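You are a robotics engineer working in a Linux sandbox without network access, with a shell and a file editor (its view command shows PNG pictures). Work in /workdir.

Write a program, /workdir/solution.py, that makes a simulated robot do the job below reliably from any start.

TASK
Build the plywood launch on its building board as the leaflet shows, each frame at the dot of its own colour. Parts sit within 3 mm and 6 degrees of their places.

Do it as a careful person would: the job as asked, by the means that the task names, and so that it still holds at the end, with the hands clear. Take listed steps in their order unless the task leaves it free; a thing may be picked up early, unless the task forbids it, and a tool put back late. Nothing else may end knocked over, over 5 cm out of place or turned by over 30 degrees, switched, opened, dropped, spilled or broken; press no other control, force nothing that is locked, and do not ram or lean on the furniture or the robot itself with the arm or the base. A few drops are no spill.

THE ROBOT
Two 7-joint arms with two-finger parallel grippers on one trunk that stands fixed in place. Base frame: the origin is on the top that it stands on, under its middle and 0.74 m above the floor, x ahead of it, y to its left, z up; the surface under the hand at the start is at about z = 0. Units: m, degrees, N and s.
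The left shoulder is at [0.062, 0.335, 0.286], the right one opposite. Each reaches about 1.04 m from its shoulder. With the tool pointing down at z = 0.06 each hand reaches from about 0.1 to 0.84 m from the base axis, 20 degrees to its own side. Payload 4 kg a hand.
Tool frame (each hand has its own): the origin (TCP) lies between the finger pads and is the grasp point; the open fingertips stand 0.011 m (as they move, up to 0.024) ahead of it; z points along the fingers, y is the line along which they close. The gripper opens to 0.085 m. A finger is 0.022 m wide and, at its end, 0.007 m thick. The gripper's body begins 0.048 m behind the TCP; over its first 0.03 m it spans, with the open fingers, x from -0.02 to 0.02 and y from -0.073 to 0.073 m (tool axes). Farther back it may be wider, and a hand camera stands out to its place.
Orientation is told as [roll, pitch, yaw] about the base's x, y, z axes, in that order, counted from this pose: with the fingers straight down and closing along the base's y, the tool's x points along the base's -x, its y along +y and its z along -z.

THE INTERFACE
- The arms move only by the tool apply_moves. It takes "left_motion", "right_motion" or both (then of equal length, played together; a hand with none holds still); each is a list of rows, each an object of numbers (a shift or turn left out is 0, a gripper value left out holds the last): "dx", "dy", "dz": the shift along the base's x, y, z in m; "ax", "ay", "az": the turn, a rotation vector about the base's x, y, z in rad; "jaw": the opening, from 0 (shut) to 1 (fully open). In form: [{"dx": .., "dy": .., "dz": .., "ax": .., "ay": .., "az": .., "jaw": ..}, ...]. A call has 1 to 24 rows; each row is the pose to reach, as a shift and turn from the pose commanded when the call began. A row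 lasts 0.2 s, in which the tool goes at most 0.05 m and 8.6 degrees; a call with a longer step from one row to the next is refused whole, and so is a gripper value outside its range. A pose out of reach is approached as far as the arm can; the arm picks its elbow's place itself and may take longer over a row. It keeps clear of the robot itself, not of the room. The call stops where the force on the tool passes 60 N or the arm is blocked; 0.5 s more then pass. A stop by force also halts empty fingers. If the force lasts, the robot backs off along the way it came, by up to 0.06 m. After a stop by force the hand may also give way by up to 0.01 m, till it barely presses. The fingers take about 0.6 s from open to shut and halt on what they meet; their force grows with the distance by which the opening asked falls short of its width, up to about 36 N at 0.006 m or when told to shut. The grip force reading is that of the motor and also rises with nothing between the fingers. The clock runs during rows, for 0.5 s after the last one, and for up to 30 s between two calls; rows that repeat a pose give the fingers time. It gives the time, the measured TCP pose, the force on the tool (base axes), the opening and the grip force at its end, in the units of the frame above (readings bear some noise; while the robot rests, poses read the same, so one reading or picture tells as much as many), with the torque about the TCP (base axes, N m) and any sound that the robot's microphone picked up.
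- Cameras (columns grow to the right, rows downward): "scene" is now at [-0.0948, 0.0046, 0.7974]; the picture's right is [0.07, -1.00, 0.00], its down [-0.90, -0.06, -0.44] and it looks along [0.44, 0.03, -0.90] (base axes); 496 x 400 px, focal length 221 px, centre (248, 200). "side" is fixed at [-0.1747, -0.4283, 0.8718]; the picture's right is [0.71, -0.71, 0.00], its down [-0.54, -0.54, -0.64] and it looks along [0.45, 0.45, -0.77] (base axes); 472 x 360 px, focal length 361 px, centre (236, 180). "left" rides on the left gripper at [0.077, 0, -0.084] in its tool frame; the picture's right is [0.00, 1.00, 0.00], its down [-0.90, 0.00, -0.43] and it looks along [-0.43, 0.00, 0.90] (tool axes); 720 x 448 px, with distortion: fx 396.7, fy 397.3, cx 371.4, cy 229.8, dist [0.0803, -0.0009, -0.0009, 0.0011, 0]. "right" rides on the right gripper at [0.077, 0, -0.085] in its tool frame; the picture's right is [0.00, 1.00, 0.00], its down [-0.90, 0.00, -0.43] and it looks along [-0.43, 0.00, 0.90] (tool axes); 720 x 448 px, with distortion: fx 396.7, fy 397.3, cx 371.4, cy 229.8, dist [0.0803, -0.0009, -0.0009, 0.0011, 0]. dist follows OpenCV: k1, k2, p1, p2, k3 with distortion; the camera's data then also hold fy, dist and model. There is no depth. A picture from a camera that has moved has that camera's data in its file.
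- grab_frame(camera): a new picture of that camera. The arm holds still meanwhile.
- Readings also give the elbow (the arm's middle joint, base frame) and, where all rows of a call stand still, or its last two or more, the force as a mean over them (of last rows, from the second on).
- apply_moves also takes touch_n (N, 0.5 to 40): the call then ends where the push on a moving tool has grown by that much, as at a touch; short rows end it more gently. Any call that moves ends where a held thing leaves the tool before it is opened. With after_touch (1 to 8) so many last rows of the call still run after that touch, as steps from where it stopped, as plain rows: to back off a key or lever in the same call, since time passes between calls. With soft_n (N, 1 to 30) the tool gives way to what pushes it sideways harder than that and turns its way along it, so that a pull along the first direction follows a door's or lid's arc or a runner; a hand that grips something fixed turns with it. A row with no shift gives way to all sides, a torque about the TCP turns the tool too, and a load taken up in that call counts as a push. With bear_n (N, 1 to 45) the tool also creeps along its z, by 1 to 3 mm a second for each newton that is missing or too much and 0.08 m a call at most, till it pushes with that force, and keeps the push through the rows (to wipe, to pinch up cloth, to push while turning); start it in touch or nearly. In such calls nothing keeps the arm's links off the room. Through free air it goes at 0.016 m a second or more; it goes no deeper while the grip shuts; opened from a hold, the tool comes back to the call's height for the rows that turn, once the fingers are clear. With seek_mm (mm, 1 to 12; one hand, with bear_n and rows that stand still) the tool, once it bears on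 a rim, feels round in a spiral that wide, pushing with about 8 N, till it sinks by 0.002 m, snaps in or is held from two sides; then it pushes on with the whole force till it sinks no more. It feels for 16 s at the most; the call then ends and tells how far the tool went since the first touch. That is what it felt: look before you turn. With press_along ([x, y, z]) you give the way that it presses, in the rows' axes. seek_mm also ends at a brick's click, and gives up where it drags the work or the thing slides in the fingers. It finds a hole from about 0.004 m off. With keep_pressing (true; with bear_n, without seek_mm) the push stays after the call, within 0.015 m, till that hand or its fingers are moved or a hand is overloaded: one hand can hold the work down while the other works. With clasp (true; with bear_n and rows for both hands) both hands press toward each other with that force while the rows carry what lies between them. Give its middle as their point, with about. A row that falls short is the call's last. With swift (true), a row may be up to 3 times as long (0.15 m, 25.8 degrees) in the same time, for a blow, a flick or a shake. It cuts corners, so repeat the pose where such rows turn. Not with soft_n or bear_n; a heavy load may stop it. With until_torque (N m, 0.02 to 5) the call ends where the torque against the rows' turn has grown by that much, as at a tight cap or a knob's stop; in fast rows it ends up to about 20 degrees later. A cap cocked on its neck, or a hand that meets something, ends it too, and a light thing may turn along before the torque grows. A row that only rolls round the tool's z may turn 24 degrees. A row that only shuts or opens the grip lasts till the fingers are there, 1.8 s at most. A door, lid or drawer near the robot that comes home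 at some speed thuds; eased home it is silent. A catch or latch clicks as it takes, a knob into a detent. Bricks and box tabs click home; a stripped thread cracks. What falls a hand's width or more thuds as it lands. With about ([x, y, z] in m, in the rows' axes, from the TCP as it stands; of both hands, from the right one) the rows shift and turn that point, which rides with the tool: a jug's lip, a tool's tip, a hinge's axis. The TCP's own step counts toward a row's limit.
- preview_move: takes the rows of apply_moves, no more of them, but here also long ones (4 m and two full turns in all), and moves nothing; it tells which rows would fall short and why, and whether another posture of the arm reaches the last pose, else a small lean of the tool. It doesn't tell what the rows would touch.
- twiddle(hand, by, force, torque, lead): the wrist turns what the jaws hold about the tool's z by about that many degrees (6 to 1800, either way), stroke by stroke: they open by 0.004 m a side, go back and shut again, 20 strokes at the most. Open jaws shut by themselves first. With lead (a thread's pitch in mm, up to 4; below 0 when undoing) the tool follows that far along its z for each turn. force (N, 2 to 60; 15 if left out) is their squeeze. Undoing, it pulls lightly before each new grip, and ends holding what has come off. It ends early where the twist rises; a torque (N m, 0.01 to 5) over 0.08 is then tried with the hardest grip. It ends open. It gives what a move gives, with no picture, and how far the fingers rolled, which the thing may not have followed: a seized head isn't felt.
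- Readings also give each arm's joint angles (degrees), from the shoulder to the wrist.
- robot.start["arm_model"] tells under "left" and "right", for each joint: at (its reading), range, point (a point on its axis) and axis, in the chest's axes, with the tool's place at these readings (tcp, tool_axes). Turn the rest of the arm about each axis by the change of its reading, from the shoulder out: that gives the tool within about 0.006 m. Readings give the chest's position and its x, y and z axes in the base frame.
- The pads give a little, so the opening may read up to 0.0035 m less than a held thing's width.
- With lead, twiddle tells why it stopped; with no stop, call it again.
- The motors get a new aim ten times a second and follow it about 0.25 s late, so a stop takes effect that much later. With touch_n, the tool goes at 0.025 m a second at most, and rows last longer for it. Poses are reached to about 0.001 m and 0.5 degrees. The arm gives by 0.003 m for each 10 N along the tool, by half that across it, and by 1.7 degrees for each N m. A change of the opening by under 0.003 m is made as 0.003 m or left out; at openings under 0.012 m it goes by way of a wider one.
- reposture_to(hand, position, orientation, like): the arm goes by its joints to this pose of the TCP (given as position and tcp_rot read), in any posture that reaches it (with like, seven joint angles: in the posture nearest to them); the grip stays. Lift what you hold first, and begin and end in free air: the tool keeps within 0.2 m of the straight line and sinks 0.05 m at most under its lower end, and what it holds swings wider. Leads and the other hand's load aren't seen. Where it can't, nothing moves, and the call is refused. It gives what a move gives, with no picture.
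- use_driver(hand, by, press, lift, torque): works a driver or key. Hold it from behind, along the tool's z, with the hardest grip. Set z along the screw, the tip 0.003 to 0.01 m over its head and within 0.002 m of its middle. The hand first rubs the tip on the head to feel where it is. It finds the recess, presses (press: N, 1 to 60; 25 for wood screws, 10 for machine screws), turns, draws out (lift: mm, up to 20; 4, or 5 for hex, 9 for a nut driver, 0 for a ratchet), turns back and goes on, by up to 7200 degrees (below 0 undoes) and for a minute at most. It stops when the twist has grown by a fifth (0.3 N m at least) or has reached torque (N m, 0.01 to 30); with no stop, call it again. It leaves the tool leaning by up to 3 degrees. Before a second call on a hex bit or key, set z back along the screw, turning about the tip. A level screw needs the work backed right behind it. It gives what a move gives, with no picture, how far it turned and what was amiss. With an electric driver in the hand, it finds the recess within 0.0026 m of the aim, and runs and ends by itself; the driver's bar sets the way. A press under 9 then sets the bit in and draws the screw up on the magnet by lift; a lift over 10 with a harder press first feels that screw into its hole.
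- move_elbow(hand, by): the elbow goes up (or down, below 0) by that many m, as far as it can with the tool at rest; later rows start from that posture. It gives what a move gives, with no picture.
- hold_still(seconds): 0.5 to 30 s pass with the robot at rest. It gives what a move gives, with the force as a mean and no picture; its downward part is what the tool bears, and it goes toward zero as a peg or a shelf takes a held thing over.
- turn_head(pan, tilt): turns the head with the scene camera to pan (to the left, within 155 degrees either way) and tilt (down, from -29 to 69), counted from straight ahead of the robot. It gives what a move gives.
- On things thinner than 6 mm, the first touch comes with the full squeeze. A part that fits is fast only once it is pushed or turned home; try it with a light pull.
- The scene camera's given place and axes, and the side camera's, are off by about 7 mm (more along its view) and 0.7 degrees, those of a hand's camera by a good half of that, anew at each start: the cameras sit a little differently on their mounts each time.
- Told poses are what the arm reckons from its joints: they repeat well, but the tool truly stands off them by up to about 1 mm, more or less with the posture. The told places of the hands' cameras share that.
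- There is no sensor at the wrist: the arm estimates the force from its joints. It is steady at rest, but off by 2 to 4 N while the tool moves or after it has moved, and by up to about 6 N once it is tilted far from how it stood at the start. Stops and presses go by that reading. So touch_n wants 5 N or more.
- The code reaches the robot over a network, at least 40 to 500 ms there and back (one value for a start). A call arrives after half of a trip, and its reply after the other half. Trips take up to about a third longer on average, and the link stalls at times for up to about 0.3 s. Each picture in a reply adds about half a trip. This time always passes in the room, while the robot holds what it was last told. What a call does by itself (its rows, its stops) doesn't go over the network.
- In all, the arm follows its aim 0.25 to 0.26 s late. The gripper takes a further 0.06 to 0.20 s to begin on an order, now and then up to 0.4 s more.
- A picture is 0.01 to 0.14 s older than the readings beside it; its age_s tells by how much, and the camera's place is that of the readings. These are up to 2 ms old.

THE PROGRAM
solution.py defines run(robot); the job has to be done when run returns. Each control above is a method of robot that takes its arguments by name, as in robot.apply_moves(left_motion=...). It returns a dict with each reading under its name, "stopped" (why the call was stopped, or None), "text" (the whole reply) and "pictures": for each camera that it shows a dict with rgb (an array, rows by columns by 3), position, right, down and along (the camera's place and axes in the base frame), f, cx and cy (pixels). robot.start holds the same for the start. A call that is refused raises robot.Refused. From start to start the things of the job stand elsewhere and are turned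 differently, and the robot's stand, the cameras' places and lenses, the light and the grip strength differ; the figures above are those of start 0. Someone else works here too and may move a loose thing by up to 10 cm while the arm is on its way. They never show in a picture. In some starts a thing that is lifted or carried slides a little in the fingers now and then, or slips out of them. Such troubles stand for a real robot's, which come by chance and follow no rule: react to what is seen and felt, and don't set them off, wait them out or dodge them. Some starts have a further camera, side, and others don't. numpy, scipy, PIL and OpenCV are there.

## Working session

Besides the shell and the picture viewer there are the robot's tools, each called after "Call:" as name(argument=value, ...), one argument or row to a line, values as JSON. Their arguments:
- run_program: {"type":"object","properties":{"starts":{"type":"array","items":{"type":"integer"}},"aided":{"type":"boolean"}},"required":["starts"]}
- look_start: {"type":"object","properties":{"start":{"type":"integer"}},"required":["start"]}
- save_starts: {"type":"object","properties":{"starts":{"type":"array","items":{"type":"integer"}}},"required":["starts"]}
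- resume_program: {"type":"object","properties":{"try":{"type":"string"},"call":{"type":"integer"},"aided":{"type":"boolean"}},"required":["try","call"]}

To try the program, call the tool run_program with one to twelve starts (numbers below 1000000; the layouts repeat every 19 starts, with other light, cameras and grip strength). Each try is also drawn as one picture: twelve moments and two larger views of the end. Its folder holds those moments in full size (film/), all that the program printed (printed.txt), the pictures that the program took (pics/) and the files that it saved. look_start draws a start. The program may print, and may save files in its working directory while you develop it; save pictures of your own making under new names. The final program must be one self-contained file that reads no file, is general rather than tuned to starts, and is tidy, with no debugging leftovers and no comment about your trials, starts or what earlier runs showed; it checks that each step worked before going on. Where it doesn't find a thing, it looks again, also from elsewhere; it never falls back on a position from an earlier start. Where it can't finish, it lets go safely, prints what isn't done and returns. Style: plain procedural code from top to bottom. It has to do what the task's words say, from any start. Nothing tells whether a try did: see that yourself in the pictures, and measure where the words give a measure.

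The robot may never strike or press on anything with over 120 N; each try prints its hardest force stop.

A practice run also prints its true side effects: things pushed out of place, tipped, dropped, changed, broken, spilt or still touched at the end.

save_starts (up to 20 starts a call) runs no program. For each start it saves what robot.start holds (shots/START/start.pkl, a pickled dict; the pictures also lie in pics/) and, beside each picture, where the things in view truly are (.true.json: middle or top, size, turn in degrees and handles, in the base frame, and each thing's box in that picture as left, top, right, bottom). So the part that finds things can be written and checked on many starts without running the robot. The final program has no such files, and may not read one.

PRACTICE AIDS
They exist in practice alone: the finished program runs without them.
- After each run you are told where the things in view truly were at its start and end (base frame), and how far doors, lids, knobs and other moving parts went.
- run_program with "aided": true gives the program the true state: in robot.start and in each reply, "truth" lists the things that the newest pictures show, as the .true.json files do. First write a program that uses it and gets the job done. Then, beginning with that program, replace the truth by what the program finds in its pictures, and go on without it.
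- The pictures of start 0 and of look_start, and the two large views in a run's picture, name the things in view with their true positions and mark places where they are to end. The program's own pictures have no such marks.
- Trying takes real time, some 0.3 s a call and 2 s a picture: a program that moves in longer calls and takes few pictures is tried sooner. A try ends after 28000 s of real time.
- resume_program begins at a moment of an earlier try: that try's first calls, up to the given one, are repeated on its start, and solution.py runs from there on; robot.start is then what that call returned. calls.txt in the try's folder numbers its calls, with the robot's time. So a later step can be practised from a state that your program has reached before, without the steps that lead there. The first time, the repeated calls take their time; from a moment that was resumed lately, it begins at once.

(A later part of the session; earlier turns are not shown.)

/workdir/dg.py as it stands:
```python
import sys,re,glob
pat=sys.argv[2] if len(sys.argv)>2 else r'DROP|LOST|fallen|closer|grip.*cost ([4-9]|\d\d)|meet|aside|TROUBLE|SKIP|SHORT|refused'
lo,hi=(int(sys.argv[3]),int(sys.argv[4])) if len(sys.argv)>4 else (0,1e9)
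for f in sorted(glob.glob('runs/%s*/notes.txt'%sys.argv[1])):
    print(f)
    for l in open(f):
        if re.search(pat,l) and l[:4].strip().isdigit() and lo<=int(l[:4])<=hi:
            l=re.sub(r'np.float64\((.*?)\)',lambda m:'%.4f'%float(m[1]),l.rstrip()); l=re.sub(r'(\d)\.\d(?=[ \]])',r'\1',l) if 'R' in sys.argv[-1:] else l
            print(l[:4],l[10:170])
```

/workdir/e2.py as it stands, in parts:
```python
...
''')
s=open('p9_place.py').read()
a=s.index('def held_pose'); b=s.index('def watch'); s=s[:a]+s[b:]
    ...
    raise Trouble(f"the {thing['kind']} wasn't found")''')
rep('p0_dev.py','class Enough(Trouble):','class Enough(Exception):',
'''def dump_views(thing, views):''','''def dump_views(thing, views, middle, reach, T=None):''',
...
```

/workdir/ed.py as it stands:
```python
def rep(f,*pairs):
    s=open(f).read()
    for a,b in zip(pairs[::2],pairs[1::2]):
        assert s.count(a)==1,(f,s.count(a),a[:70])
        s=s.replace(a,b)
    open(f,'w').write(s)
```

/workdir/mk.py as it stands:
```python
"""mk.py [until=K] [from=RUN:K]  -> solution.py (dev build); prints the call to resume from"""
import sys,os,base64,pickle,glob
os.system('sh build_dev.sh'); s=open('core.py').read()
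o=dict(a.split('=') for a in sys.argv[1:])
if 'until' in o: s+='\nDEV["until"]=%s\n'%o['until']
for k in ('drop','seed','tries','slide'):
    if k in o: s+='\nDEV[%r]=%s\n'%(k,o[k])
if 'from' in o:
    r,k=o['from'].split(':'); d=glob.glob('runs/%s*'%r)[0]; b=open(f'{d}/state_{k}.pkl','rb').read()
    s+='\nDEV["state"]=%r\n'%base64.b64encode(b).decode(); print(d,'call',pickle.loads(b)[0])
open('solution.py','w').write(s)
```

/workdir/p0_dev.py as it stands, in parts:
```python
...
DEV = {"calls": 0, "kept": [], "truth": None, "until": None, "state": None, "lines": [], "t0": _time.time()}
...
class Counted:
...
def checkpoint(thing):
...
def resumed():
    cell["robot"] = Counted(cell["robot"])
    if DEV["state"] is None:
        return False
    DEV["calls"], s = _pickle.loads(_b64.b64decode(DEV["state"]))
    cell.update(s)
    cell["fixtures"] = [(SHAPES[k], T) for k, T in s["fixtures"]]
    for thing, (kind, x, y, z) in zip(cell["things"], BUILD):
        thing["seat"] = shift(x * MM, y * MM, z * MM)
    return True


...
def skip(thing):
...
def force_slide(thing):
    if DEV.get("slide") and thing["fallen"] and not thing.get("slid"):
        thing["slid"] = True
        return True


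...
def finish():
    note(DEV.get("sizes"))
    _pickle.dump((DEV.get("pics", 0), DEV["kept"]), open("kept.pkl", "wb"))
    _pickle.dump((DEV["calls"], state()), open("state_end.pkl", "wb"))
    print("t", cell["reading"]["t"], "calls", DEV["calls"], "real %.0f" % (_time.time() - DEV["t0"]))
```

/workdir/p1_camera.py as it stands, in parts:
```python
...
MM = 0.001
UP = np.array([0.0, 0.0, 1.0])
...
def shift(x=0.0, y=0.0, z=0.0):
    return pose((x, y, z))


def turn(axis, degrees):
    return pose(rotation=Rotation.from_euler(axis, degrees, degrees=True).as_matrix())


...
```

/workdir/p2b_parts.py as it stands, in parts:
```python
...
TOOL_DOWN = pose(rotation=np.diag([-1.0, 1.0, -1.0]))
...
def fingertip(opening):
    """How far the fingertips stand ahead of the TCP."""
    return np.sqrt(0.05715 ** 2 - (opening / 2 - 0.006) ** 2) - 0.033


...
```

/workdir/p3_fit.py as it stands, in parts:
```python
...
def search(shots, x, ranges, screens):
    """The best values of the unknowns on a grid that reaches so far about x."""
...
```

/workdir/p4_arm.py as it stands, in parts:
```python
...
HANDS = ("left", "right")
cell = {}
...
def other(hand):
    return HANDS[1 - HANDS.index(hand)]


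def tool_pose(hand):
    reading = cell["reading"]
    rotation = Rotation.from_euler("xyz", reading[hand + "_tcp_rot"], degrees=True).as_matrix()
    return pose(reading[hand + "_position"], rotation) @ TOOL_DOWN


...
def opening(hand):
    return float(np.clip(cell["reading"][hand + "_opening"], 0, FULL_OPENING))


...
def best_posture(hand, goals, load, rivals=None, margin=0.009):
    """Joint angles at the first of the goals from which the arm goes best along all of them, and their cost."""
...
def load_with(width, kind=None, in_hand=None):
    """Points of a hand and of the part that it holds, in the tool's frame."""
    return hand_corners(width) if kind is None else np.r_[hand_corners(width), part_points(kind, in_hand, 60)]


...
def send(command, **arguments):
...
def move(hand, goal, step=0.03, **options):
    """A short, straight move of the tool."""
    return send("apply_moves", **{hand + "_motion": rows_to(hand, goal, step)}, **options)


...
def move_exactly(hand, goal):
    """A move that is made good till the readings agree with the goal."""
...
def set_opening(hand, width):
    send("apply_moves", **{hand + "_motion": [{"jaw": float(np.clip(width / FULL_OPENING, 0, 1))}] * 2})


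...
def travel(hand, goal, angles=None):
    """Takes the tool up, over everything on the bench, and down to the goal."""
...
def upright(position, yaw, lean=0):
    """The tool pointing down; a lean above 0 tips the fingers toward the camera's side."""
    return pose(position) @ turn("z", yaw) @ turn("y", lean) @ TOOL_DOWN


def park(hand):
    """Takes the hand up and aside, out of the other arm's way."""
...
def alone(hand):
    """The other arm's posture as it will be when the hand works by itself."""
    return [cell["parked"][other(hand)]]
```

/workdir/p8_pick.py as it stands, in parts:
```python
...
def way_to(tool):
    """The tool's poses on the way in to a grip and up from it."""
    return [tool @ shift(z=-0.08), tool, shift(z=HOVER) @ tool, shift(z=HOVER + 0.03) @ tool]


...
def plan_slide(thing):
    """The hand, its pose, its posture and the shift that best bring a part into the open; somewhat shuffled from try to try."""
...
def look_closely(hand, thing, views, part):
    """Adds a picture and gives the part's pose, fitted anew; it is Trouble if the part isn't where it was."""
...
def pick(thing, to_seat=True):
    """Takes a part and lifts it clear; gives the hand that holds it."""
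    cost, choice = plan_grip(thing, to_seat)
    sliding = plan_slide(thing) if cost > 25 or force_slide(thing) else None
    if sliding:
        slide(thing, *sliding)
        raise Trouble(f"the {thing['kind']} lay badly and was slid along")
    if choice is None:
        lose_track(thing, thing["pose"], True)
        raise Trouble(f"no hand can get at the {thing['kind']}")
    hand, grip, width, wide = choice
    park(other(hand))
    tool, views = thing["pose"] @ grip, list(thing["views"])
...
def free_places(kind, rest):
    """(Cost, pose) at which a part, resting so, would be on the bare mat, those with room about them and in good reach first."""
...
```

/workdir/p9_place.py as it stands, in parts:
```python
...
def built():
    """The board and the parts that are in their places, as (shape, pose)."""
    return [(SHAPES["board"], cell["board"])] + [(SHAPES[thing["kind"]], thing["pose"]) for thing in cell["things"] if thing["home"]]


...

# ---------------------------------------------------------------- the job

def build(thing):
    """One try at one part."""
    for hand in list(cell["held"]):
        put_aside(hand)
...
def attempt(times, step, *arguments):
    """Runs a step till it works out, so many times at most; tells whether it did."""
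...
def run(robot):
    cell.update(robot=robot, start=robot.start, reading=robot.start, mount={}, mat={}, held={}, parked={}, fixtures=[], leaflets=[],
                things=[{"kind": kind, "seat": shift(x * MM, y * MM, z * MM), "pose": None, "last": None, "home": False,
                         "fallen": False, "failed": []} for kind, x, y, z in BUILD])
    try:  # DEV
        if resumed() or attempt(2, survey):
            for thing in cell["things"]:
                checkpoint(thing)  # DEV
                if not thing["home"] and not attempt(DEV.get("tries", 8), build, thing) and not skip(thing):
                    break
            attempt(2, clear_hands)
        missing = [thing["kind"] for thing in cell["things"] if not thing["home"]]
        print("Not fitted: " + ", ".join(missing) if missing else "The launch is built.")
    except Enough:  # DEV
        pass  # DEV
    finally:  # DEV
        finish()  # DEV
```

```bash
cd /workdir && cat kin4.py kin3.py | head -150; cat ed.py
```

```text
"""kin4.py seed [idx...]: dry runs on rest poses"""
from kin3 import *
L=pickle.load(open('cache/rest_%s.pkl'%sys.argv[1],'rb'))
for i in [int(a) for a in sys.argv[2:]] or range(len(L)):
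    n,k,T,moved=L[i]; thing,_=stage(n,k,T,moved); t0=time.time(); LOG.clear(); out=[]; kind=thing['kind']
    DEV['rest']=rest
    for a in range(6):
        try:
            if not thing['home']: build(thing)
        except Trouble as e:
            out.append(str(e))
            if 'no hand' in str(e) or time.time()-t0>200: break
    steps=[(l.split('[')[0].replace(kind,'').strip()+' w'+l.split(' w ')[1][:4] if l.startswith('grip') else l.split('[')[0].strip()) for l in LOG if l.startswith(('grip','meet','aside','shove'))]
    print('OK ' if thing['home'] else 'BAD',sys.argv[1],i,n,kind,np.round(T[2,:3],1),np.round(carry(inv(cell['board'])@T,middle_of(SHAPES[kind]))*1e3),'cpu %.0f'%(time.time()-t0),steps,[o for o in out if 'another grip' not in o and 'slid along' not in o],flush=True)
"""kin3.py make seed count -> cache/rest_seed.pkl ; rest poses among clutter"""
from kin import *
def dense(kind):
    m=SHAPES[kind]; out=[m['points']]
    for s in m['solids']:
        g=np.stack(np.meshgrid(*map(np.arange,s['from'].min(0),s['from'].max(0),[.003]*2)),-1).reshape(-1,2); g=g[within(s,g)]
        for z in s['z']: out.append(carry(inv(s['into']),np.c_[g,np.full(len(g),z)]))
    return np.concatenate(out+[m['skin']])
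def hmap():
    H=np.zeros((1400,1400),np.float32); B=inv(cell['board'])
    for m,T in obstacles():
        for s in m['solids']:
            if abs(s['into'][2,2])>.9:
                f=carry(B@T,np.concatenate(s['faces'][1])); M=paint(np.zeros(H.shape,np.uint8),[s],lambda p:(carry(B@T,p)[:,1::-1]*1e3+600)); H=np.maximum(H,M*f[:,2].max())
        P=carry(B@T,m['skin']); G=np.zeros_like(H); ij=(P[:,:2]*1e3+600.5).astype(int).clip(0,1399); np.maximum.at(G,tuple(ij.T),P[:,2]); H=np.maximum(H,cv2.morphologyEx(G,cv2.MORPH_CLOSE,np.ones((5,5))))
    return H
def rest(kind,xy,R,rng):
    P=dense(kind); c=inner_points(SHAPES[kind],2000,rng).mean(0); P=P-c; P=P[rng.permutation(len(P))[:2500]]; H=hmap(); rad=length(P).max()
    def zz(xy,R):
        Q=P@R.transpose(0,2,1); ij=((Q[...,:2]+xy[:,None])*1e3+600.5).astype(int).clip(0,1399); return (H[ij[...,0],ij[...,1]]-Q[...,2]).max(1)
    z=zz(xy[None],R[None])[0]
    for it in range(260):
        s=.004*rng.uniform(0,1,(24,1))**2; d=rng.normal(size=(24,2))*s*.7; w=rng.normal(size=(24,3))*s/rad*[1.5,1.5,.5]+(R@unit(P.std(0)**6))*rng.normal(size=(24,1))*s*30*(kind in('stringer','keel','mast'))
        R1=Rotation.from_rotvec(w).as_matrix()@R; z1=zz(xy+d,R1); k=np.argmin(z1+.12*length(d))
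        if z1[k]+.12*length(d[k])<z: xy,R,z=xy+d[k],R1[k],z1[k]
    return cell['board']@pose((*xy,z),R)@pose(-c)
def stage(n,k,T=None,moved=None):
    F=setup(n); park('right'); park('left')
    for t in cell['things'][:k]: t['pose']=cell['board']@t['seat']; t['home']=True
    thing=cell['things'][k]; start=thing['pose']; thing['pose']=None
    for i,t in enumerate(cell['things']):
        if moved: t['pose']=moved[i]
        elif t['pose'] is not None and not t['home'] and over_board(t): t['pose']=free_places(t['kind'],np.eye(4))[0][1]
    thing['pose']=T; thing['fallen']=True; return thing,start
if __name__=='__main__':
    seed,count=int(sys.argv[1]),int(sys.argv[2]); rng=np.random.default_rng(seed); out=[]
    for it in range(count):
        n,k=rng.integers(19),it%19; thing,start=stage(n,k); kind=thing['kind']; a=inv(cell['board'])@start; f=np.clip(rng.uniform(0,1.15),0,1); mid=middle_of(SHAPES[kind])
        p=carry(a,mid)*(1-f)+f*carry(thing['seat'],mid); xy=p[:2]+rng.normal(0,.025,2)
        R=(turn('z',heading(a)*(1-f)+rng.normal(0,20))@nudge(np.r_[0,0,0,rng.normal(0,.25 if 'deck' in kind or kind=='roof' else .5,3)]))[:3,:3]
        T=rest(kind,xy,R,rng); out.append((n,k,T,[t['pose'] for t in cell['things']]))
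    pickle.dump(out,open('cache/rest_%d.pkl'%seed,'wb'))
def rep(f,*pairs):
    s=open(f).read()
    for a,b in zip(pairs[::2],pairs[1::2]):
        assert s.count(a)==1,(f,s.count(a),a[:70])
        s=s.replace(a,b)
    open(f,'w').write(s)
```

```bash
cd /workdir && python3 dg.py 019_start57 'DROP|LOST|closer|grip|meet|aside|TROUBLE|SKIP|SHORT|refused|shut|down|shove|touched|slid|done|===' 0 10000 R | cut -c1-150 | head -120
```

```text
runs/019_start57/notes.txt
  26 === part 0 keel call 26 real 84
  26 grip keel left cost 0 [-13 0 46 | 0 0 180] w 4 20.0
  33 down None [-0 -0 0 | 0 -0 -0] [1.3, 0.0, -1]
  34 shut 0.004 20 [1.3, -0.2, -1]
  38 DROP keel 0.08 [132 193 91 | 4 5 2]
  39 LOST None 0.0158 [429 81 138 | -175 5 -87]
  40 TROUBLE the keel slipped out of the fingers
  69 closer keel False 0.85 [109 228 11 | 81 4 21] true-est [-27 -11 -13 | -0]
  69 grip keel left cost 14 [37 18 18 | -90 0 15] w 36 52.0
  69 shove keel left [115 207 42 | -0 -0 45] [ 12. -33.   0.]
  74   touched None [0 -1 3 | -0 -0 0] [-0.1, -0.4, 0]
  75   slid None [-0 -0 7 | 0 0 0] [0.1, 1.6, -1]
  76 TROUBLE the keel lay badly and was slid along
 105 closer keel False 0.85 [112 227 12 | 83 4 19] true-est [-27 -10 -14 | 0]
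 105 grip keel left cost 15 [-163 13 18 | -90 0 15] w 36 52.0
 114 down None [-0 0 -1 | 0 0 0] [-0.3, 0.0, 0]
 115 shut 0.036 23 [0.3, -1.0, 0]
 117 meet 0 [-13 0 46 | 0 0 0] 0.004 [427 192 101 | 50 5 81] [ 47.  34. -20. 117.  25.  -7.  95.] [ -35.   31.    4.  108.  -41.   81. -130.]
 131 down None [0 0 0 | 0 0 -0] [2.2, -1.6, 0]
 132 shut 0.004 20 [2.3, -1.5, 0]
 156  done keel [0 0 0 | 0 0 -0] 0.81 true-est [0 -0 -0 | 0]
 157 === part 1 red frame call 157 real 414
 157 grip red frame left cost 1 [-0 -4 72 | 0 -15 90] w 4 20.0
 166 down None [0 -0 0 | 0 -0 0] [1.1, 0.2, 0]
 167 shut 0.004 21 [1.1, 0.2, 0]
 193  done red frame [-0 -0 -0 | 0 -0 179] 0.86 true-est [0 -0 0 | 0]
 195 === part 2 orange frame call 195 real 449
 195 grip orange frame left cost 0 [0 0 70 | 0 0 90] w 4 20.0
 202 down None [-0 0 0 | 0 0 -0] [-0.4, 0.6, -0]
 203 shut 0.004 20 [-0.4, 0.3, -0]
 205 DROP orange frame 0.00 [-95 123 64 | -0 -0 -179]
 206 LOST None 0.0158 [362 300 133 | -179 -0 0]
 207 TROUBLE the orange frame slipped out of the fingers
 228 closer orange frame False 0.88 [-103 120 21 | 179 -72 0] true-est [0 -30 -21 | -0]
 228 grip orange frame left cost 18 [18 21 31 | 90 0 90] w 62 78.0
 228 shove orange frame left [-70 121 39 | 0 -0 -44] [49.  9.  0.]
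 232   touched stopped in row 10  [0 -0 -0 | 0 0 -0] [0.3, 0.8, -0]
 233   slid None [0 -0 15 | -0 0 -0] [-0.6, 3.6, 4]
 234 TROUBLE the orange frame lay badly and was slid along
 259 closer orange frame False 0.87 [-103 120 21 | -179 72 -179] true-est [0 -29 -21 | -0]
 259 grip orange frame left cost 18 [-18 -21 31 | 90 0 -90] w 62 78.0
 266 down None [0 -0 -0 | -0 0 -0] [0.6, 0.2, 0]
 268 shut 0 13 [-0.9, 0.2, -1]
 270 TROUBLE the fingers missed the orange frame
 291 closer orange frame False 0.88 [-102 120 21 | -180 72 -178] true-est [1 -30 -21 | -0]
 291 grip orange frame left cost 18 [-18 -21 31 | -90 0 90] w 62 78.0
 298 down None [-0 -0 -0 | -0 0 -0] [0.5, -0.4, -0]
 300 shut 0 17 [0.1, 0.4, -0]
 302 TROUBLE the fingers missed the orange frame
 323 closer orange frame False 0.87 [-107 121 23 | 179 70 -179] true-est [0 -29 -23 | -0]
 323 grip orange frame right cost 19 [-18 -21 31 | 90 0 -90] w 62 78.0
 332 down None [-0 -0 0 | 0 -0 0] [1.6, -0.9, -0]
 333 shut 0 14 [1.5, -3.8, 4]
 335 TROUBLE the fingers missed the orange frame
 335 SKIP orange frame
 335 === part 3 yellow frame call 335 real 687
 335 grip yellow frame left cost 0 [0 0 70 | 0 0 90] w 4 20.0
 344 down None [-0 0 0 | -0 0 -0] [-1.2, -0.1, -0]
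 345 shut 0.004 20 [-1.1, -0.1, -0]
 369  done yellow frame [-0 -0 -0 | 0 -0 179] 0.82 true-est [0 -0 0 | 0]
 370 === part 4 green frame call 370 real 720
```

```bash
cd /workdir && cat e3.py | head -40; cat ex.py | head -20; cat p5_see.py; cat kin.py
```

```text
from ed import rep
s=open('p8_pick.py').read()
a=s.index('def free_places'); b=s.index('def put_aside')
s=s[:a]+'''def free_places(kind, rest):
    """(Cost, pose) at which a part, resting so, would be on the bare mat, those with room about them and in good reach first."""
    board, taken = cell["board"], np.ones((300, 300), np.uint8)
    taken[tuple((carry(inv(board), cloud(obstacles()))[:, :2] / 0.005 + 150).astype(int).clip(0, 299).T)] = 0
    room = cv2.distanceTransform(cv2.erode(taken, np.ones((2, 2))), cv2.DIST_L2, 5) * 0.005
    places = np.array([shift(x, y) @ turn("z", yaw) @ rest for x in np.arange(-0.36, 0.49, 0.03)
                       for y in np.arange(-0.15, 0.34, 0.03) for yaw in range(0, 360, 45)])
    points = part_points(kind, np.eye(4), 60) @ places[:, :3, :3].transpose(0, 2, 1) + places[:, None, :3, 3]
    spare = room[tuple(np.moveaxis((points[..., :2] / 0.005 + 150).astype(int).clip(0, 299), -1, 0))]
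    points, places = carry(board, points), board @ places
    spare = functools.reduce(np.minimum, [spare, to_furniture(points) - 0.02] + [to_robot(points, hand) - 0.03 for hand in HANDS]).min(1)
    stretch = np.min([abs(length((points.mean(1) - shoulder(hand))[:, :2]) - 0.36) for hand in HANDS], 0)
    costs = 60 * np.maximum(0.05 - spare, 0) + 5 * stretch
    return [(costs[k], places[k]) for k in np.argsort(costs) if spare[k] > 0.012]


def plan_aside(hand, kind, in_hand, width, rest):
    """The best place on the mat for a part that is held so: its pose there, the opening to let go, and the arm's posture."""
    points, best, places = cloud(obstacles()), (np.inf,), free_places(kind, rest)
    places = [(cost + 2 * length((T - tool_pose(hand))[:3, 3]), T) for cost, T in places if length(T[:3, 3] - shoulder(hand)) < 0.8]
    for cost, T in sorted(places, key=lambda place: place[0])[:500]:
        if cost + 0.5 < best[0]:
            tool = T @ inv(in_hand)
            wide, tight = jaw_room(tool, width, points)
            angles, strain = best_posture(hand, [shift(z=HOVER) @ tool, tool], load_with(width, kind, in_hand), alone(hand))
            if cost + tight + strain < best[0]:
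                best = (cost + tight + strain, T, wide, angles)
    return best[1:]


'''+s[b:]
open('p8_pick.py','w').write(s)
rep('p8_pick.py','''    kind, hanging = thing["kind"], TOOL_DOWN @ thing["in hand"]
    park(other(hand))
    stood = can_stand(kind, inv(thing["in hand"]), thing["width"]) and plan_aside(hand, np.eye(4))
    place = stood or plan_aside(hand, shift(z=load_of(hand)[:, 2].max()) @ hanging)
''','''    kind, in_hand, width = thing["kind"], thing["in hand"], thing["width"]
def run(robot):
    init(robot)
    def brief(r,h): print(r['t'],r[h+'_position'],r[h+'_tcp_rot'],r[h+'_joint angles'],r['stopped'],r['text'].split('head pan')[1][20:], '|', r['text'].split('\n')[0])
    r=robot.preview_move(right_motion=[dict(dx=-0.32,dy=-0.2,dz=-0.1),dict(dx=-0.32,dy=-0.2,dz=-0.28)]); print({k:v for k,v in r.items()})
    r=robot.preview_move(right_motion=[dict(dx=0.0,dy=-0.2,dz=-0.1)]); print(r)
    r=robot.preview_move(right_motion=[dict(dx=0.0,dy=-0.2,dz=-0.1,az=2.0)]); print(r)
    t=time.time()
    r=robot.reposture_to(hand='right',position=[0.35,-0.3,0.25],orientation=[0,0,180],like=[0,15,0,100,0,65,0]); print(r['text'],time.time()-t)
    r=robot.reposture_to(hand='left',position=[0.35,0.3,0.25],orientation=[0,0,180],like=[0,15,0,100,0,65,0]); brief(r,'left')
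    r=robot.reposture_to(hand='left',position=[0.35,0.3,0.25],orientation=[0,0,90],like=[0,15,0,100,0,65,90]); brief(r,'left')
    r=robot.reposture_to(hand='left',position=[0.35,0.2,0.25],orientation=[0,0,180],like=[0,30,40,100,-20,65,0]); brief(r,'left')
    r=robot.move_elbow(hand='left',by=0.2); brief(r,'left')
    r=robot.reposture_to(hand='right',position=[0.35,-0.1,0.25],orientation=[0,0,180],like=[30,15,0,100,0,65,0]); brief(r,'right')
    r=robot.reposture_to(hand='left',position=[0.35,0.15,0.3],orientation=[0,-60,-90]); brief(r,'left')
    robot.grab_frame(camera='left')
    S['right']=[np.array([0.35,-0.1,0.25]),rot_of([0,0,180])]
    r=go('right',[0.35,-0.1,0.25],rot_of([0,0,90]),jaw=0.25); brief(r,'right')
    robot.grab_frame(camera='left')
    robot.grab_frame(camera='right')
    robot.grab_frame(camera='side')


# ---------------------------------------------------------------- pictures

def as_view(camera, picture):
    u, _, v = np.linalg.svd(np.array([picture["right"], picture["down"], picture["along"]], float).T)
    view = {"camera": camera, "rgb": np.ascontiguousarray(picture["rgb"], np.uint8), "told": pose(picture["position"], u @ v),
            "K": np.array([[picture["f"], 0, picture["cx"]], [0, picture.get("fy", picture["f"]), picture["cy"]], [0, 0, 1.0]]),
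            "dist": np.array(picture.get("dist", np.zeros(5)), float), "screens": []}
    view["pose"] = view["told"] @ cell["mount"].get(camera, np.eye(4))
    return view


def blocked_pixels(view):
    """Where a hand's picture shows the robot, a leaflet or the room instead of the mat and what is on it."""
    hand, eye = view["camera"], view["pose"][:3, 3]
    h, w = view["rgb"].shape[:2]
    d = unit(rays(view, np.stack(np.meshgrid(np.arange(4, w, 8), np.arange(4, h, 8)), -1)))
    end = np.minimum(eye[2] / np.maximum(-d[:, 2], 1e-3), 1.0)
    ground = carry(inv(cell["board"]), eye + end[:, None] * d)
    far, hit = np.full(len(d), 0.05), (end > 0.99) | (ground[:, 0] < -0.42) | (abs(ground[:, 1] - 0.065) > 0.42)
    for _ in range(30):
        points = eye + far[:, None] * d
        room = np.minimum(np.minimum(to_furniture(points), to_robot(points, hand)), to_column(points, hand))
        hit |= room < 0.001
        far = np.minimum(far + np.maximum(room, 0.006), end)
    mask = cv2.resize(hit.reshape(-1, len(range(4, w, 8))).astype(np.uint8), (w, h), interpolation=cv2.INTER_NEAREST)
    return grown(mask | silhouette(view, view["screens"]), 3)


def take_picture(camera):
    view = as_view(camera, cell["robot"].grab_frame(camera=camera)["pictures"][camera])
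    view["n"] = DEV.get("pics", 0)  # DEV
    if camera in HANDS:
        view["tool"] = view["told"] @ inv(CAMERA_MOUNT)
        view["opening"] = opening(camera)
        view["screens"] = [(hand_shape(opening(camera)), view["tool"])]
        view["blocked"] = blocked_pixels(view)
    return view


def looking_at(point, distance, yaw, lean):
    """The tool's pose that puts the point in the middle of its camera's picture."""
    T = upright((0, 0, 0), yaw, lean)
    return pose(point - carry(T @ CAMERA_MOUNT, (0, 0, distance))) @ T


def spot_board(view):
    """How well the head's picture shows a bright oblong of the board's size with green mat on all sides, and its rough pose."""
    rgb = view["rgb"].astype(np.float32)
    light = np.minimum(rgb.min(2) / np.percentile(rgb.min(2), 99.5), 1)
    green = np.clip((rgb[..., 1] / (rgb[..., 0] + 1) - 1.08) / 0.2, 0, 1)
    grid = np.stack(np.meshgrid(np.arange(-0.6, 0.6, 0.003), np.arange(-0.35, 0.35, 0.003), [0.0]), -1)[:, :, 0]
    best = (-1, None)
    for yaw in range(-130, -49, 2):
        places = carry(shift(0.33, 0, 0.012) @ turn("z", yaw), grid)
        pixels = project(view, places)
        bright, mat = sample(light, pixels), sample(green, pixels)
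        sides = [np.roll(cv2.blur(mat, size), sign * far, axis) for size, far, axis in (((115, 5), 25, 0), ((5, 41), 62, 1)) for sign in (1, -1)]
        merit = cv2.blur(bright - mat, (115, 41)) + np.sqrt(np.maximum(sides, 0)).mean(0)
        at = np.unravel_index(np.argmax(merit), merit.shape)
        if merit[at] > best[0]:
            best = (merit[at], pose(places[at] * [1, 1, 0]) @ turn("z", yaw) @ shift(-0.135))
    return best


def calibrate(hand, views):
    """Finds how the hand's camera sits on its mount, and the board's pose, from pictures of the board."""
    board, model = cell["board"], SHAPES["board"]
    flat, share, _ = fit([(views[0], model, lambda x: board @ shift(0.135) @ nudge(np.r_[x[:3], 0, 0, x[3]]) @ shift(-0.135))],
                         [0.03, 0.03, 0.007, 0.04], [0.036, 0.036, 0.008, 0.05])
    board = board @ shift(0.135) @ nudge(np.r_[flat[:3], 0, 0, flat[3]]) @ shift(-0.135)
    seen = []
    for view in views:
        x, share, count = fit([(view, model, lambda x: board @ shift(0.135) @ nudge(x) @ shift(-0.135))],
                              [0.015] * 3 + [0.02] * 3, [0.018, 0.018, 0.006, 0, 0, 0.012])
        if share > 0.5 and count > 150:
            seen.append((view["told"], inv(view["pose"]) @ board @ shift(0.135) @ nudge(x) @ shift(-0.135), view))
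    if len(seen) < 2:
        raise Trouble(f"the {hand} camera didn't see the board well")
    board = pose(board[:3, 3] * [1, 1, 0], board[:3, :3])
    spreads = np.array([0.005] * 3 + [0.006] * 3 + [0.03, 0.03, 0.0003, 0.0005, 0.0005, 0.04])
    corners = np.array([(x, y, 0.012) for x in (-0.04, 0.31) for y in (-0.065, 0.065)])

    def misses(x):
        return np.concatenate([(carry(told @ nudge(x[:6]) @ T, corners) - carry(board @ nudge(x[6:]), corners)).ravel() / 0.0007
                               for told, T, _ in seen] + [x / spreads])

    result = least_squares(misses, np.zeros(12), x_scale=spreads)
    cell["mount"][hand] = nudge(result.x[:6])
    return board @ nudge(result.x[6:])
"""kinematics-only dry run: python3 kin.py N..."""
import core,sys,time,dev
from dev import *
BOLL={1:[(509,117),(182,237)],3:[(427,7),(520,159)],8:[(335,-64),(108,248)],5:[(199,-129),(280,93)],10:[(366,-52),(270,160)],12:[(278,101),(128,93)],13:[(371,175),(347,102)],14:[(32,241),(261,251)],17:[(330,-100),(262,100)],18:[(268,109),(282,252)]}
LEAFS=[(73,288,-1),(58,284,0),(65,266,0),(68,269,3),(42,270,-3),(67,280,0),(66,264,0),(91,256,4),(75,279,0),(106,248,0),(12,287,0),(-18,252,-1),(104,282,-1),(75,278,0),(82,279,0),(76,277,-1),(76,259,-4),(68,250,0),(74,279,0)]
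class Kin(Fake):
    def __init__(s,n): Fake.__init__(s,n); s.r['stopped']=None; s.r["text"]=""; s.t=0; s.width=0
    def reposture_to(s,hand,position,orientation,like):
        s.t+=1+abs(np.array(like)-joints(hand)).max()/19; r=Fake.reposture_to(s,hand,position,orientation,like); r['t']=s.t; return r
    def apply_moves(s,**k):
        hand=[h for h in HANDS if h+'_motion' in k][0]; row=k[hand+'_motion'][-1]
        if 'touch_n' in k and hand in cell['held']: row['dz']+=.003
        r=Fake.apply_moves(s,**k); s.t+=.7+.2*len(k[hand+'_motion']); r['t']=s.t
        if row.get('jaw')==0: r[hand+'_opening']=s.width
        return r
def setup(n):
    F=Kin(n); B=true_board(n); th=true_things(n); L=LEAFS[n]
    th+=[('mast',B@shift(-.015,.19,.004))]+[('bollard',B@shift(x*MM,y*MM)) for x,y in BOLL.get(n,[(340,100),(340,-80)])]
    things=[]
    for kind,x,y,z in BUILD:
        k=[a for a,_ in th].index(kind); things.append({"kind": kind, "seat": shift(x * MM, y * MM, z * MM), "pose": th.pop(k)[1], "home": False, "failed": [],"bow":9,"last":None,"fallen":False,"views":[],"leeway":leeway(kind)})
    cell.update(mat={},robot=F,start=F.start,reading=F.r,board=B,mount={},held={},things=things,parked={},leaflets=[B@shift(L[0]*MM,L[1]*MM)@turn('z',L[2]),B@shift(.826,.277)],
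        fixtures=[(SHAPES['board'],B),(SHAPES['next kit'],B),(SHAPES['keel rack'],B@shift(.135,.16)),(SHAPES['frame rack'],B@shift(-.1475,.06)),(SHAPES['mast stand'],B@shift(-.015,.19))])
    return F
LOG=[]
core.note=lambda *a: LOG.append(' '.join(map(str,a)))
core.look_closely=lambda hand,thing,*a,**k: thing['pose']
core.fit_in_hand=lambda *a: True
core.both_views=lambda *a: []
_take=core.take
def tk(hand,kind,grip,width,*a):
    cell['robot'].width=width; return _take(hand,kind,grip,width,*a)
core.take=tk
_lt=core.lose_track
def lt(thing,T,f):
    thing['was']=T; _lt(thing,T,f)
core.lose_track=lt
core.look_for=lambda thing: note_pose(thing,thing['was'],leeway(thing['kind']))
_sl=core.slide
def sl(thing,hand,tool,angles,way):
    _sl(thing,hand,tool,angles,way)
    if 'rest' in DEV:
        T=inv(cell['board'])@thing['was']; c=inner_points(SHAPES[thing['kind']],2000,np.random.default_rng(0)).mean(0); thing['was']=DEV['rest'](thing['kind'],carry(T,c)[:2],T[:3,:3],np.random.default_rng(0))
core.slide=sl
core.measure=lambda *a: True
core.boat_views=lambda *a: []
core.refit=lambda thing,*a: (thing['pose'],1)
if __name__=='__main__':
  for n in map(int,sys.argv[1:]):
    F=setup(n); t=time.time(); LOG.clear(); park('right'); park('left'); out=[]
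    for thing in cell['things']:
        for a in range(3):
            try:
                if not thing['home']: build(thing)
            except Trouble as e: out.append('%s: %s'%(thing['kind'],e))
        if not thing['home']: out.append('FAILED'); break
    hi=[l for l in LOG if l.startswith('grip') and float(l.split('cost ')[1].split()[0])>3]
    print(n,'cpu %.0f sim %.0f'%(time.time()-t,F.t),out,[' '.join(l.split('[')[0].split()[1:])+' '+l.split('|')[1].split()[1] for l in hi],flush=True)
    open('/tmp/kin%d.txt'%n,'w').write('\n'.join(LOG))
```

```bash
cd /workdir && python3 - <<'E'
from ed import rep
rep('p9_place.py','''    try:  # DEV
        if resumed() or attempt(2, survey):
            for thing in cell["things"]:
                checkpoint(thing)  # DEV
                if not thing["home"] and not attempt(DEV.get("tries", 8), build, thing) and not skip(thing):
                    break
            attempt(2, clear_hands)
        missing = [thing["kind"] for thing in cell["things"] if not thing["home"]]
        print("Not fitted: " + ", ".join(missing) if missing else "The launch is built.")
    except Enough:  # DEV
        pass  # DEV
    finally:  # DEV
        finish()  # DEV
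''','''    if attempt(2, survey):
        for thing in cell["things"]:
            checkpoint(thing)  # DEV
            if not thing["home"] and not attempt(TRIES, build, thing):
                if skip(thing):  # DEV
                    continue  # DEV
                break
        attempt(2, clear_hands)
    missing = [thing["kind"] for thing in cell["things"] if not thing["home"]]
    print("Not fitted: " + ", ".join(missing) if missing else "The launch is built.")
''','''# ---------------------------------------------------------------- the job
''','''# ---------------------------------------------------------------- the job

TRIES = 10

''')
rep('p8_pick.py','''    sliding = plan_slide(thing) if cost > 25 or force_slide(thing) else None
''','''    cost = 99 if force_slide(thing) else cost  # DEV
    sliding = plan_slide(thing) if cost > 25 else None
''')
s=open('p0_dev.py').read()
s+='''

plain_run, plain_survey = run, survey


def survey():
    if not resumed():
        plain_survey()
    if "experiment" in globals():
        experiment()
        raise Enough


def run(robot):
    global TRIES
    TRIES = DEV.get("tries", TRIES)
    try:
        plain_run(robot)
    except Enough:
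        pass
    finally:
        finish()
'''
s=s.replace('''    cell["robot"] = Counted(cell["robot"])
''','''    if not isinstance(cell["robot"], Counted):
        cell["robot"] = Counted(cell["robot"])
''')
open('p0_dev.py','w').write(s)
rep('mk.py','''open('solution.py','w')''','''if 'exp' in o: s+='\\n'+open(o['exp']).read()
open('solution.py','w')''')
E
cat > mkfinal.py <<'E'
"""mkfinal.py -> solution.py without the development aids"""
import re,os
s=''.join(open(f).read() for f in 'p1_camera.py p2_shapes.py p2b_parts.py p3_fit.py p4_arm.py p5_see.py p6_find.py p6b_fallen.py p7_survey.py p8_pick.py p9_place.py'.split())
s=''.join(l for l in s.splitlines(True) if not l.rstrip().endswith('# DEV'))
assert 'DEV' not in s and not re.search(r'\bnote\(|\bkeep\(|\bbrief\(',s)
compile(s,'solution.py','exec'); open('solution.py','w').write(s); print(len(s.splitlines()),'lines')
E
python3 mkfinal.py; head -30 solution.py
cat > x1.py <<'E'
def experiment():
    hand = "right"
    park("left")
    T = free_places("wheelhouse", np.eye(4))
    p = [T[:3, 3] for c, T in T if T[1, 3] < -0.1][0]
    for w in (0, 0.03, 0.05, 0.062, 0.07, 0.085):
        set_opening(hand, w)
        if w == 0:
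            travel(hand, upright(p + 0.08 * UP, 180))
        move_exactly(hand, upright(p + (fingertip(w) + 0.003) * UP, 180))
        out = []
        f0 = send("hold_still", seconds=0.5)[hand + "_wrist_force"][2]
        for d in (1, 0, -1, -2, -3):
            move(hand, upright(p + (fingertip(w) + d * MM) * UP, 180))
            r = send("hold_still", seconds=0.5)
            out.append("%d:%.1f/%.1fN" % (d, (tool_pose(hand)[2, 3] - fingertip(w)) * 1e3, r[hand + "_wrist_force"][2] - f0))
        print(w, opening(hand), *out)
        move(hand, upright(p + 0.04 * UP, 180))
    for kind, top, yaw0, w in (("roof", 10, 90, 0.057), ("wheelhouse", 44, 90, 0.05)):
        thing = [t for t in cell["things"] if t["kind"] == kind][0]
        best = (np.inf,)
        for h in HANDS:
            for yaw in (yaw0, yaw0 + 180):
                g = shift(0.021 if kind == "roof" else 0, 0, 0) @ turn("z", yaw) @ TOOL_DOWN
                g = (shift(0, 0.0205) if kind == "roof" else np.eye(4)) @ turn("z", yaw) @ TOOL_DOWN
                tool = thing["pose"] @ shift(z=top * MM) @ g @ shift(z=-fingertip(w))
                c = best_posture(h, way_to(tool), load_with(w + 0.016), alone(h))[1]
                if c < best[0]:
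                    best = (c, h, g)
        if best[0] == np.inf:
            continue
        _, hand, g = best
        park(other(hand))
        set_opening(hand, w + 0.012)
        travel(hand, thing["pose"] @ shift(z=top * MM + 0.08) @ g)
        for d in (5, 3.5, 3, 2.5, 2, 1.5, 1, 0.5):
            move(hand, thing["pose"] @ shift(z=top * MM + 0.05) @ g)
            look_closely(hand, thing, [], 0.7)
            tool = thing["pose"] @ shift(z=(top - d) * MM) @ g @ shift(z=-fingertip(w))
            move(hand, tool, 0.01)
            move_exactly(hand, tool)
            set_opening(hand, 0)
            a = (opening(hand), (tool_pose(hand) - tool)[2, 3] * 1e3, cell["reading"][hand + "_wrist_force"][2])
            move(hand, shift(z=0.006) @ tool)
            send("hold_still", seconds=1)
            print(kind, d, "open %.4f dz %.1f F %.1f" % a, "lifted", opening(hand))
            move(hand, tool, 0.003, touch_n=8)
            set_opening(hand, w + 0.012)
        move(hand, thing["pose"] @ shift(z=top * MM + 0.08) @ g)
E
python3 mk.py exp=x1.py
```

```text
2159 lines
import functools
import heapq
import itertools

import cv2
import numpy as np
from scipy.optimize import least_squares
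from scipy.spatial import ConvexHull
from scipy.spatial.distance import cdist
from scipy.spatial.transform import Rotation

MM = 0.001
UP = np.array([0.0, 0.0, 1.0])


# ---------------------------------------------------------------- poses (4 x 4 matrices)

def pose(position=(0, 0, 0), rotation=None):
    T = np.eye(4)
    T[:3, 3] = position
    if rotation is not None:
        T[:3, :3] = rotation
    return T


def shift(x=0.0, y=0.0, z=0.0):
    return pose((x, y, z))


def turn(axis, degrees):
```

Call:
run_program(
  starts=[0],
  aided=true,
)

```text
start 0: the program ran to its end; ended at 527 s after 383 calls; force stops 0; side effects: none; picture: runs/020_start0/film.png
truly, at the start (base frame, m): plywood keel middle [0.445, 0.067, 0.035], turned -90.0 degrees; red dot frame middle [0.235, 0.405, 0.039], turned -90.0 degrees; orange dot frame middle [0.365, 0.3, 0.035], turned -90.0 degrees; yellow dot frame middle [0.365, 0.353, 0.039], turned -90.0 degrees; green dot frame middle [0.235, 0.3, 0.039], turned -90.0 degrees; blue dot frame middle [0.365, 0.405, 0.035], turned -90.0 degrees; purple dot frame middle [0.235, 0.353, 0.039], turned -90.0 degrees; ballast saddle middle [0.458, 0.326, 0.011], turned 12.0 degrees; ballast saddle middle [0.454, 0.45, 0.011], turned 139.0 degrees; deck stringer middle [0.477, 0.142, 0.008], turned -93.0 degrees; deck stringer middle [0.4, 0.07, 0.015], turned -90.0 degrees; aft deck middle [0.286, -0.241, 0.016], turned -97.0 degrees; fore deck middle [0.546, -0.222, 0.009], turned -135.0 degrees; wheelhouse middle [0.167, -0.155, 0.022], turned -9.0 degrees; wheelhouse roof middle [0.053, -0.226, 0.012], turned -177.0 degrees; ship funnel middle [0.089, 0.246, 0.021], turned 64.0 degrees
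truly, at the end (base frame, m): plywood keel middle [0.445, 0.067, 0.035], turned -90.0 degrees; red dot frame middle [0.235, 0.405, 0.039], turned -90.0 degrees; orange dot frame middle [0.365, 0.3, 0.035], turned -90.0 degrees; yellow dot frame middle [0.365, 0.353, 0.039], turned -90.0 degrees; green dot frame middle [0.235, 0.3, 0.039], turned -90.0 degrees; blue dot frame middle [0.365, 0.405, 0.035], turned -90.0 degrees; purple dot frame middle [0.235, 0.353, 0.039], turned -90.0 degrees; ballast saddle middle [0.458, 0.326, 0.011], turned 12.0 degrees; ballast saddle middle [0.454, 0.45, 0.011], turned 139.0 degrees; deck stringer middle [0.477, 0.142, 0.008], turned -93.0 degrees; deck stringer middle [0.4, 0.07, 0.015], turned -90.0 degrees; aft deck middle [0.374, -0.265, 0.016], turned -96.0 degrees; fore deck middle [0.546, -0.222, 0.009], turned -135.0 degrees; wheelhouse middle [0.221, -0.162, 0.022], turned -7.0 degrees; wheelhouse roof middle [0.053, -0.226, 0.012], turned -177.0 degrees; ship funnel middle [0.089, 0.246, 0.021], turned 64.0 degrees
0 0.0 1:1.7/-0.9N 0:-0.0/0.1N -1:-0.1/0.8N -2:-0.1/5.4N -3:-0.1/13.4N
0.03 0.0303 1:1.7/-1.2N 0:0.1/0.8N -1:-0.0/4.1N -2:-0.0/8.6N -3:-0.0/16.1N
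0.05 0.0507 1:1.2/-0.5N 0:0.2/-1.4N -1:0.0/0.2N -2:-0.3/7.6N -3:-0.4/15.2N
0.062 0.0629 1:0.5/2.1N 0:0.0/1.7N -1:-0.1/3.1N -2:-0.3/7.7N -3:-0.4/13.4N
0.07 0.0711 1:0.9/-3.6N 0:0.1/-1.6N -1:-0.1/1.5N -2:-0.2/5.4N -3:-0.4/9.8N
0.085 0.085 1:1.0/-2.1N 0:0.0/-2.8N -1:-0.3/-0.5N -2:-0.4/4.3N -3:-0.5/7.5N
wheelhouse 5 open 0.0500 dz -0.6 F 1.1 lifted 0.05
wheelhouse 3.5 open 0.0500 dz 0.1 F 1.0 lifted 0.05
wheelhouse 3 open 0.0500 dz 0.1 F 1.3 lifted 0.05
wheelhouse 2.5 open 0.0500 dz 0.5 F 0.7 lifted 0.05
wheelhouse 2 open 0.0027 dz 0.5 F 0.5 lifted 0.0027
the wheelhouse isn't where it was
0 0.0 1:1.2/0.1N 0:0.2/1.5N -1:-0.0/2.2N -2:-0.0/6.8N -3:-0.0/12.8N
0.03 0.0303 1:1.6/1.7N 0:0.3/1.5N -1:0.1/6.7N -2:0.1/10.1N -3:-0.0/17.1N
0.05 0.0503 1:0.2/0.8N 0:0.3/0.3N -1:0.0/2.7N -2:-0.2/7.5N -3:-0.3/11.4N
0.062 0.0632 1:0.7/0.3N 0:0.2/0.1N -1:0.0/2.5N -2:-0.1/6.6N -3:-0.3/12.7N
0.07 0.0711 1:0.9/0.7N 0:0.1/0.7N -1:-0.0/2.9N -2:-0.2/8.8N -3:-0.4/12.0N
0.085 0.085 1:1.5/1.2N 0:0.0/0.2N -1:-0.2/1.1N -2:-0.3/5.6N -3:-0.4/10.6N
wheelhouse 5 open 0.0500 dz 1.0 F -0.3 lifted 0.05
wheelhouse 3.5 open 0.0500 dz 0.7 F 3.4 lifted 0.05
wheelhouse 3 open 0.0500 dz -0.3 F 1.1 lifted 0.05
wheelhouse 2.5 open 0.0493 dz 0.9 F -0.4 lifted 0.0493
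wheelhouse 2 open 0.0496 dz 0.3 F 0.2 lifted 0.0496
wheelhouse 1.5 open 0.0027 dz -0.0 F 0.3 lifted 0.0027
the wheelhouse isn't where it was
Not fitted: keel, red frame, orange frame, yellow frame, green frame, blue frame, purple frame, saddle, saddle, stringer, stringer, aft deck, fore deck, funnel, wheelhouse, roof, bollard, bollard, mast
t 527.2 calls 383 real 183
```

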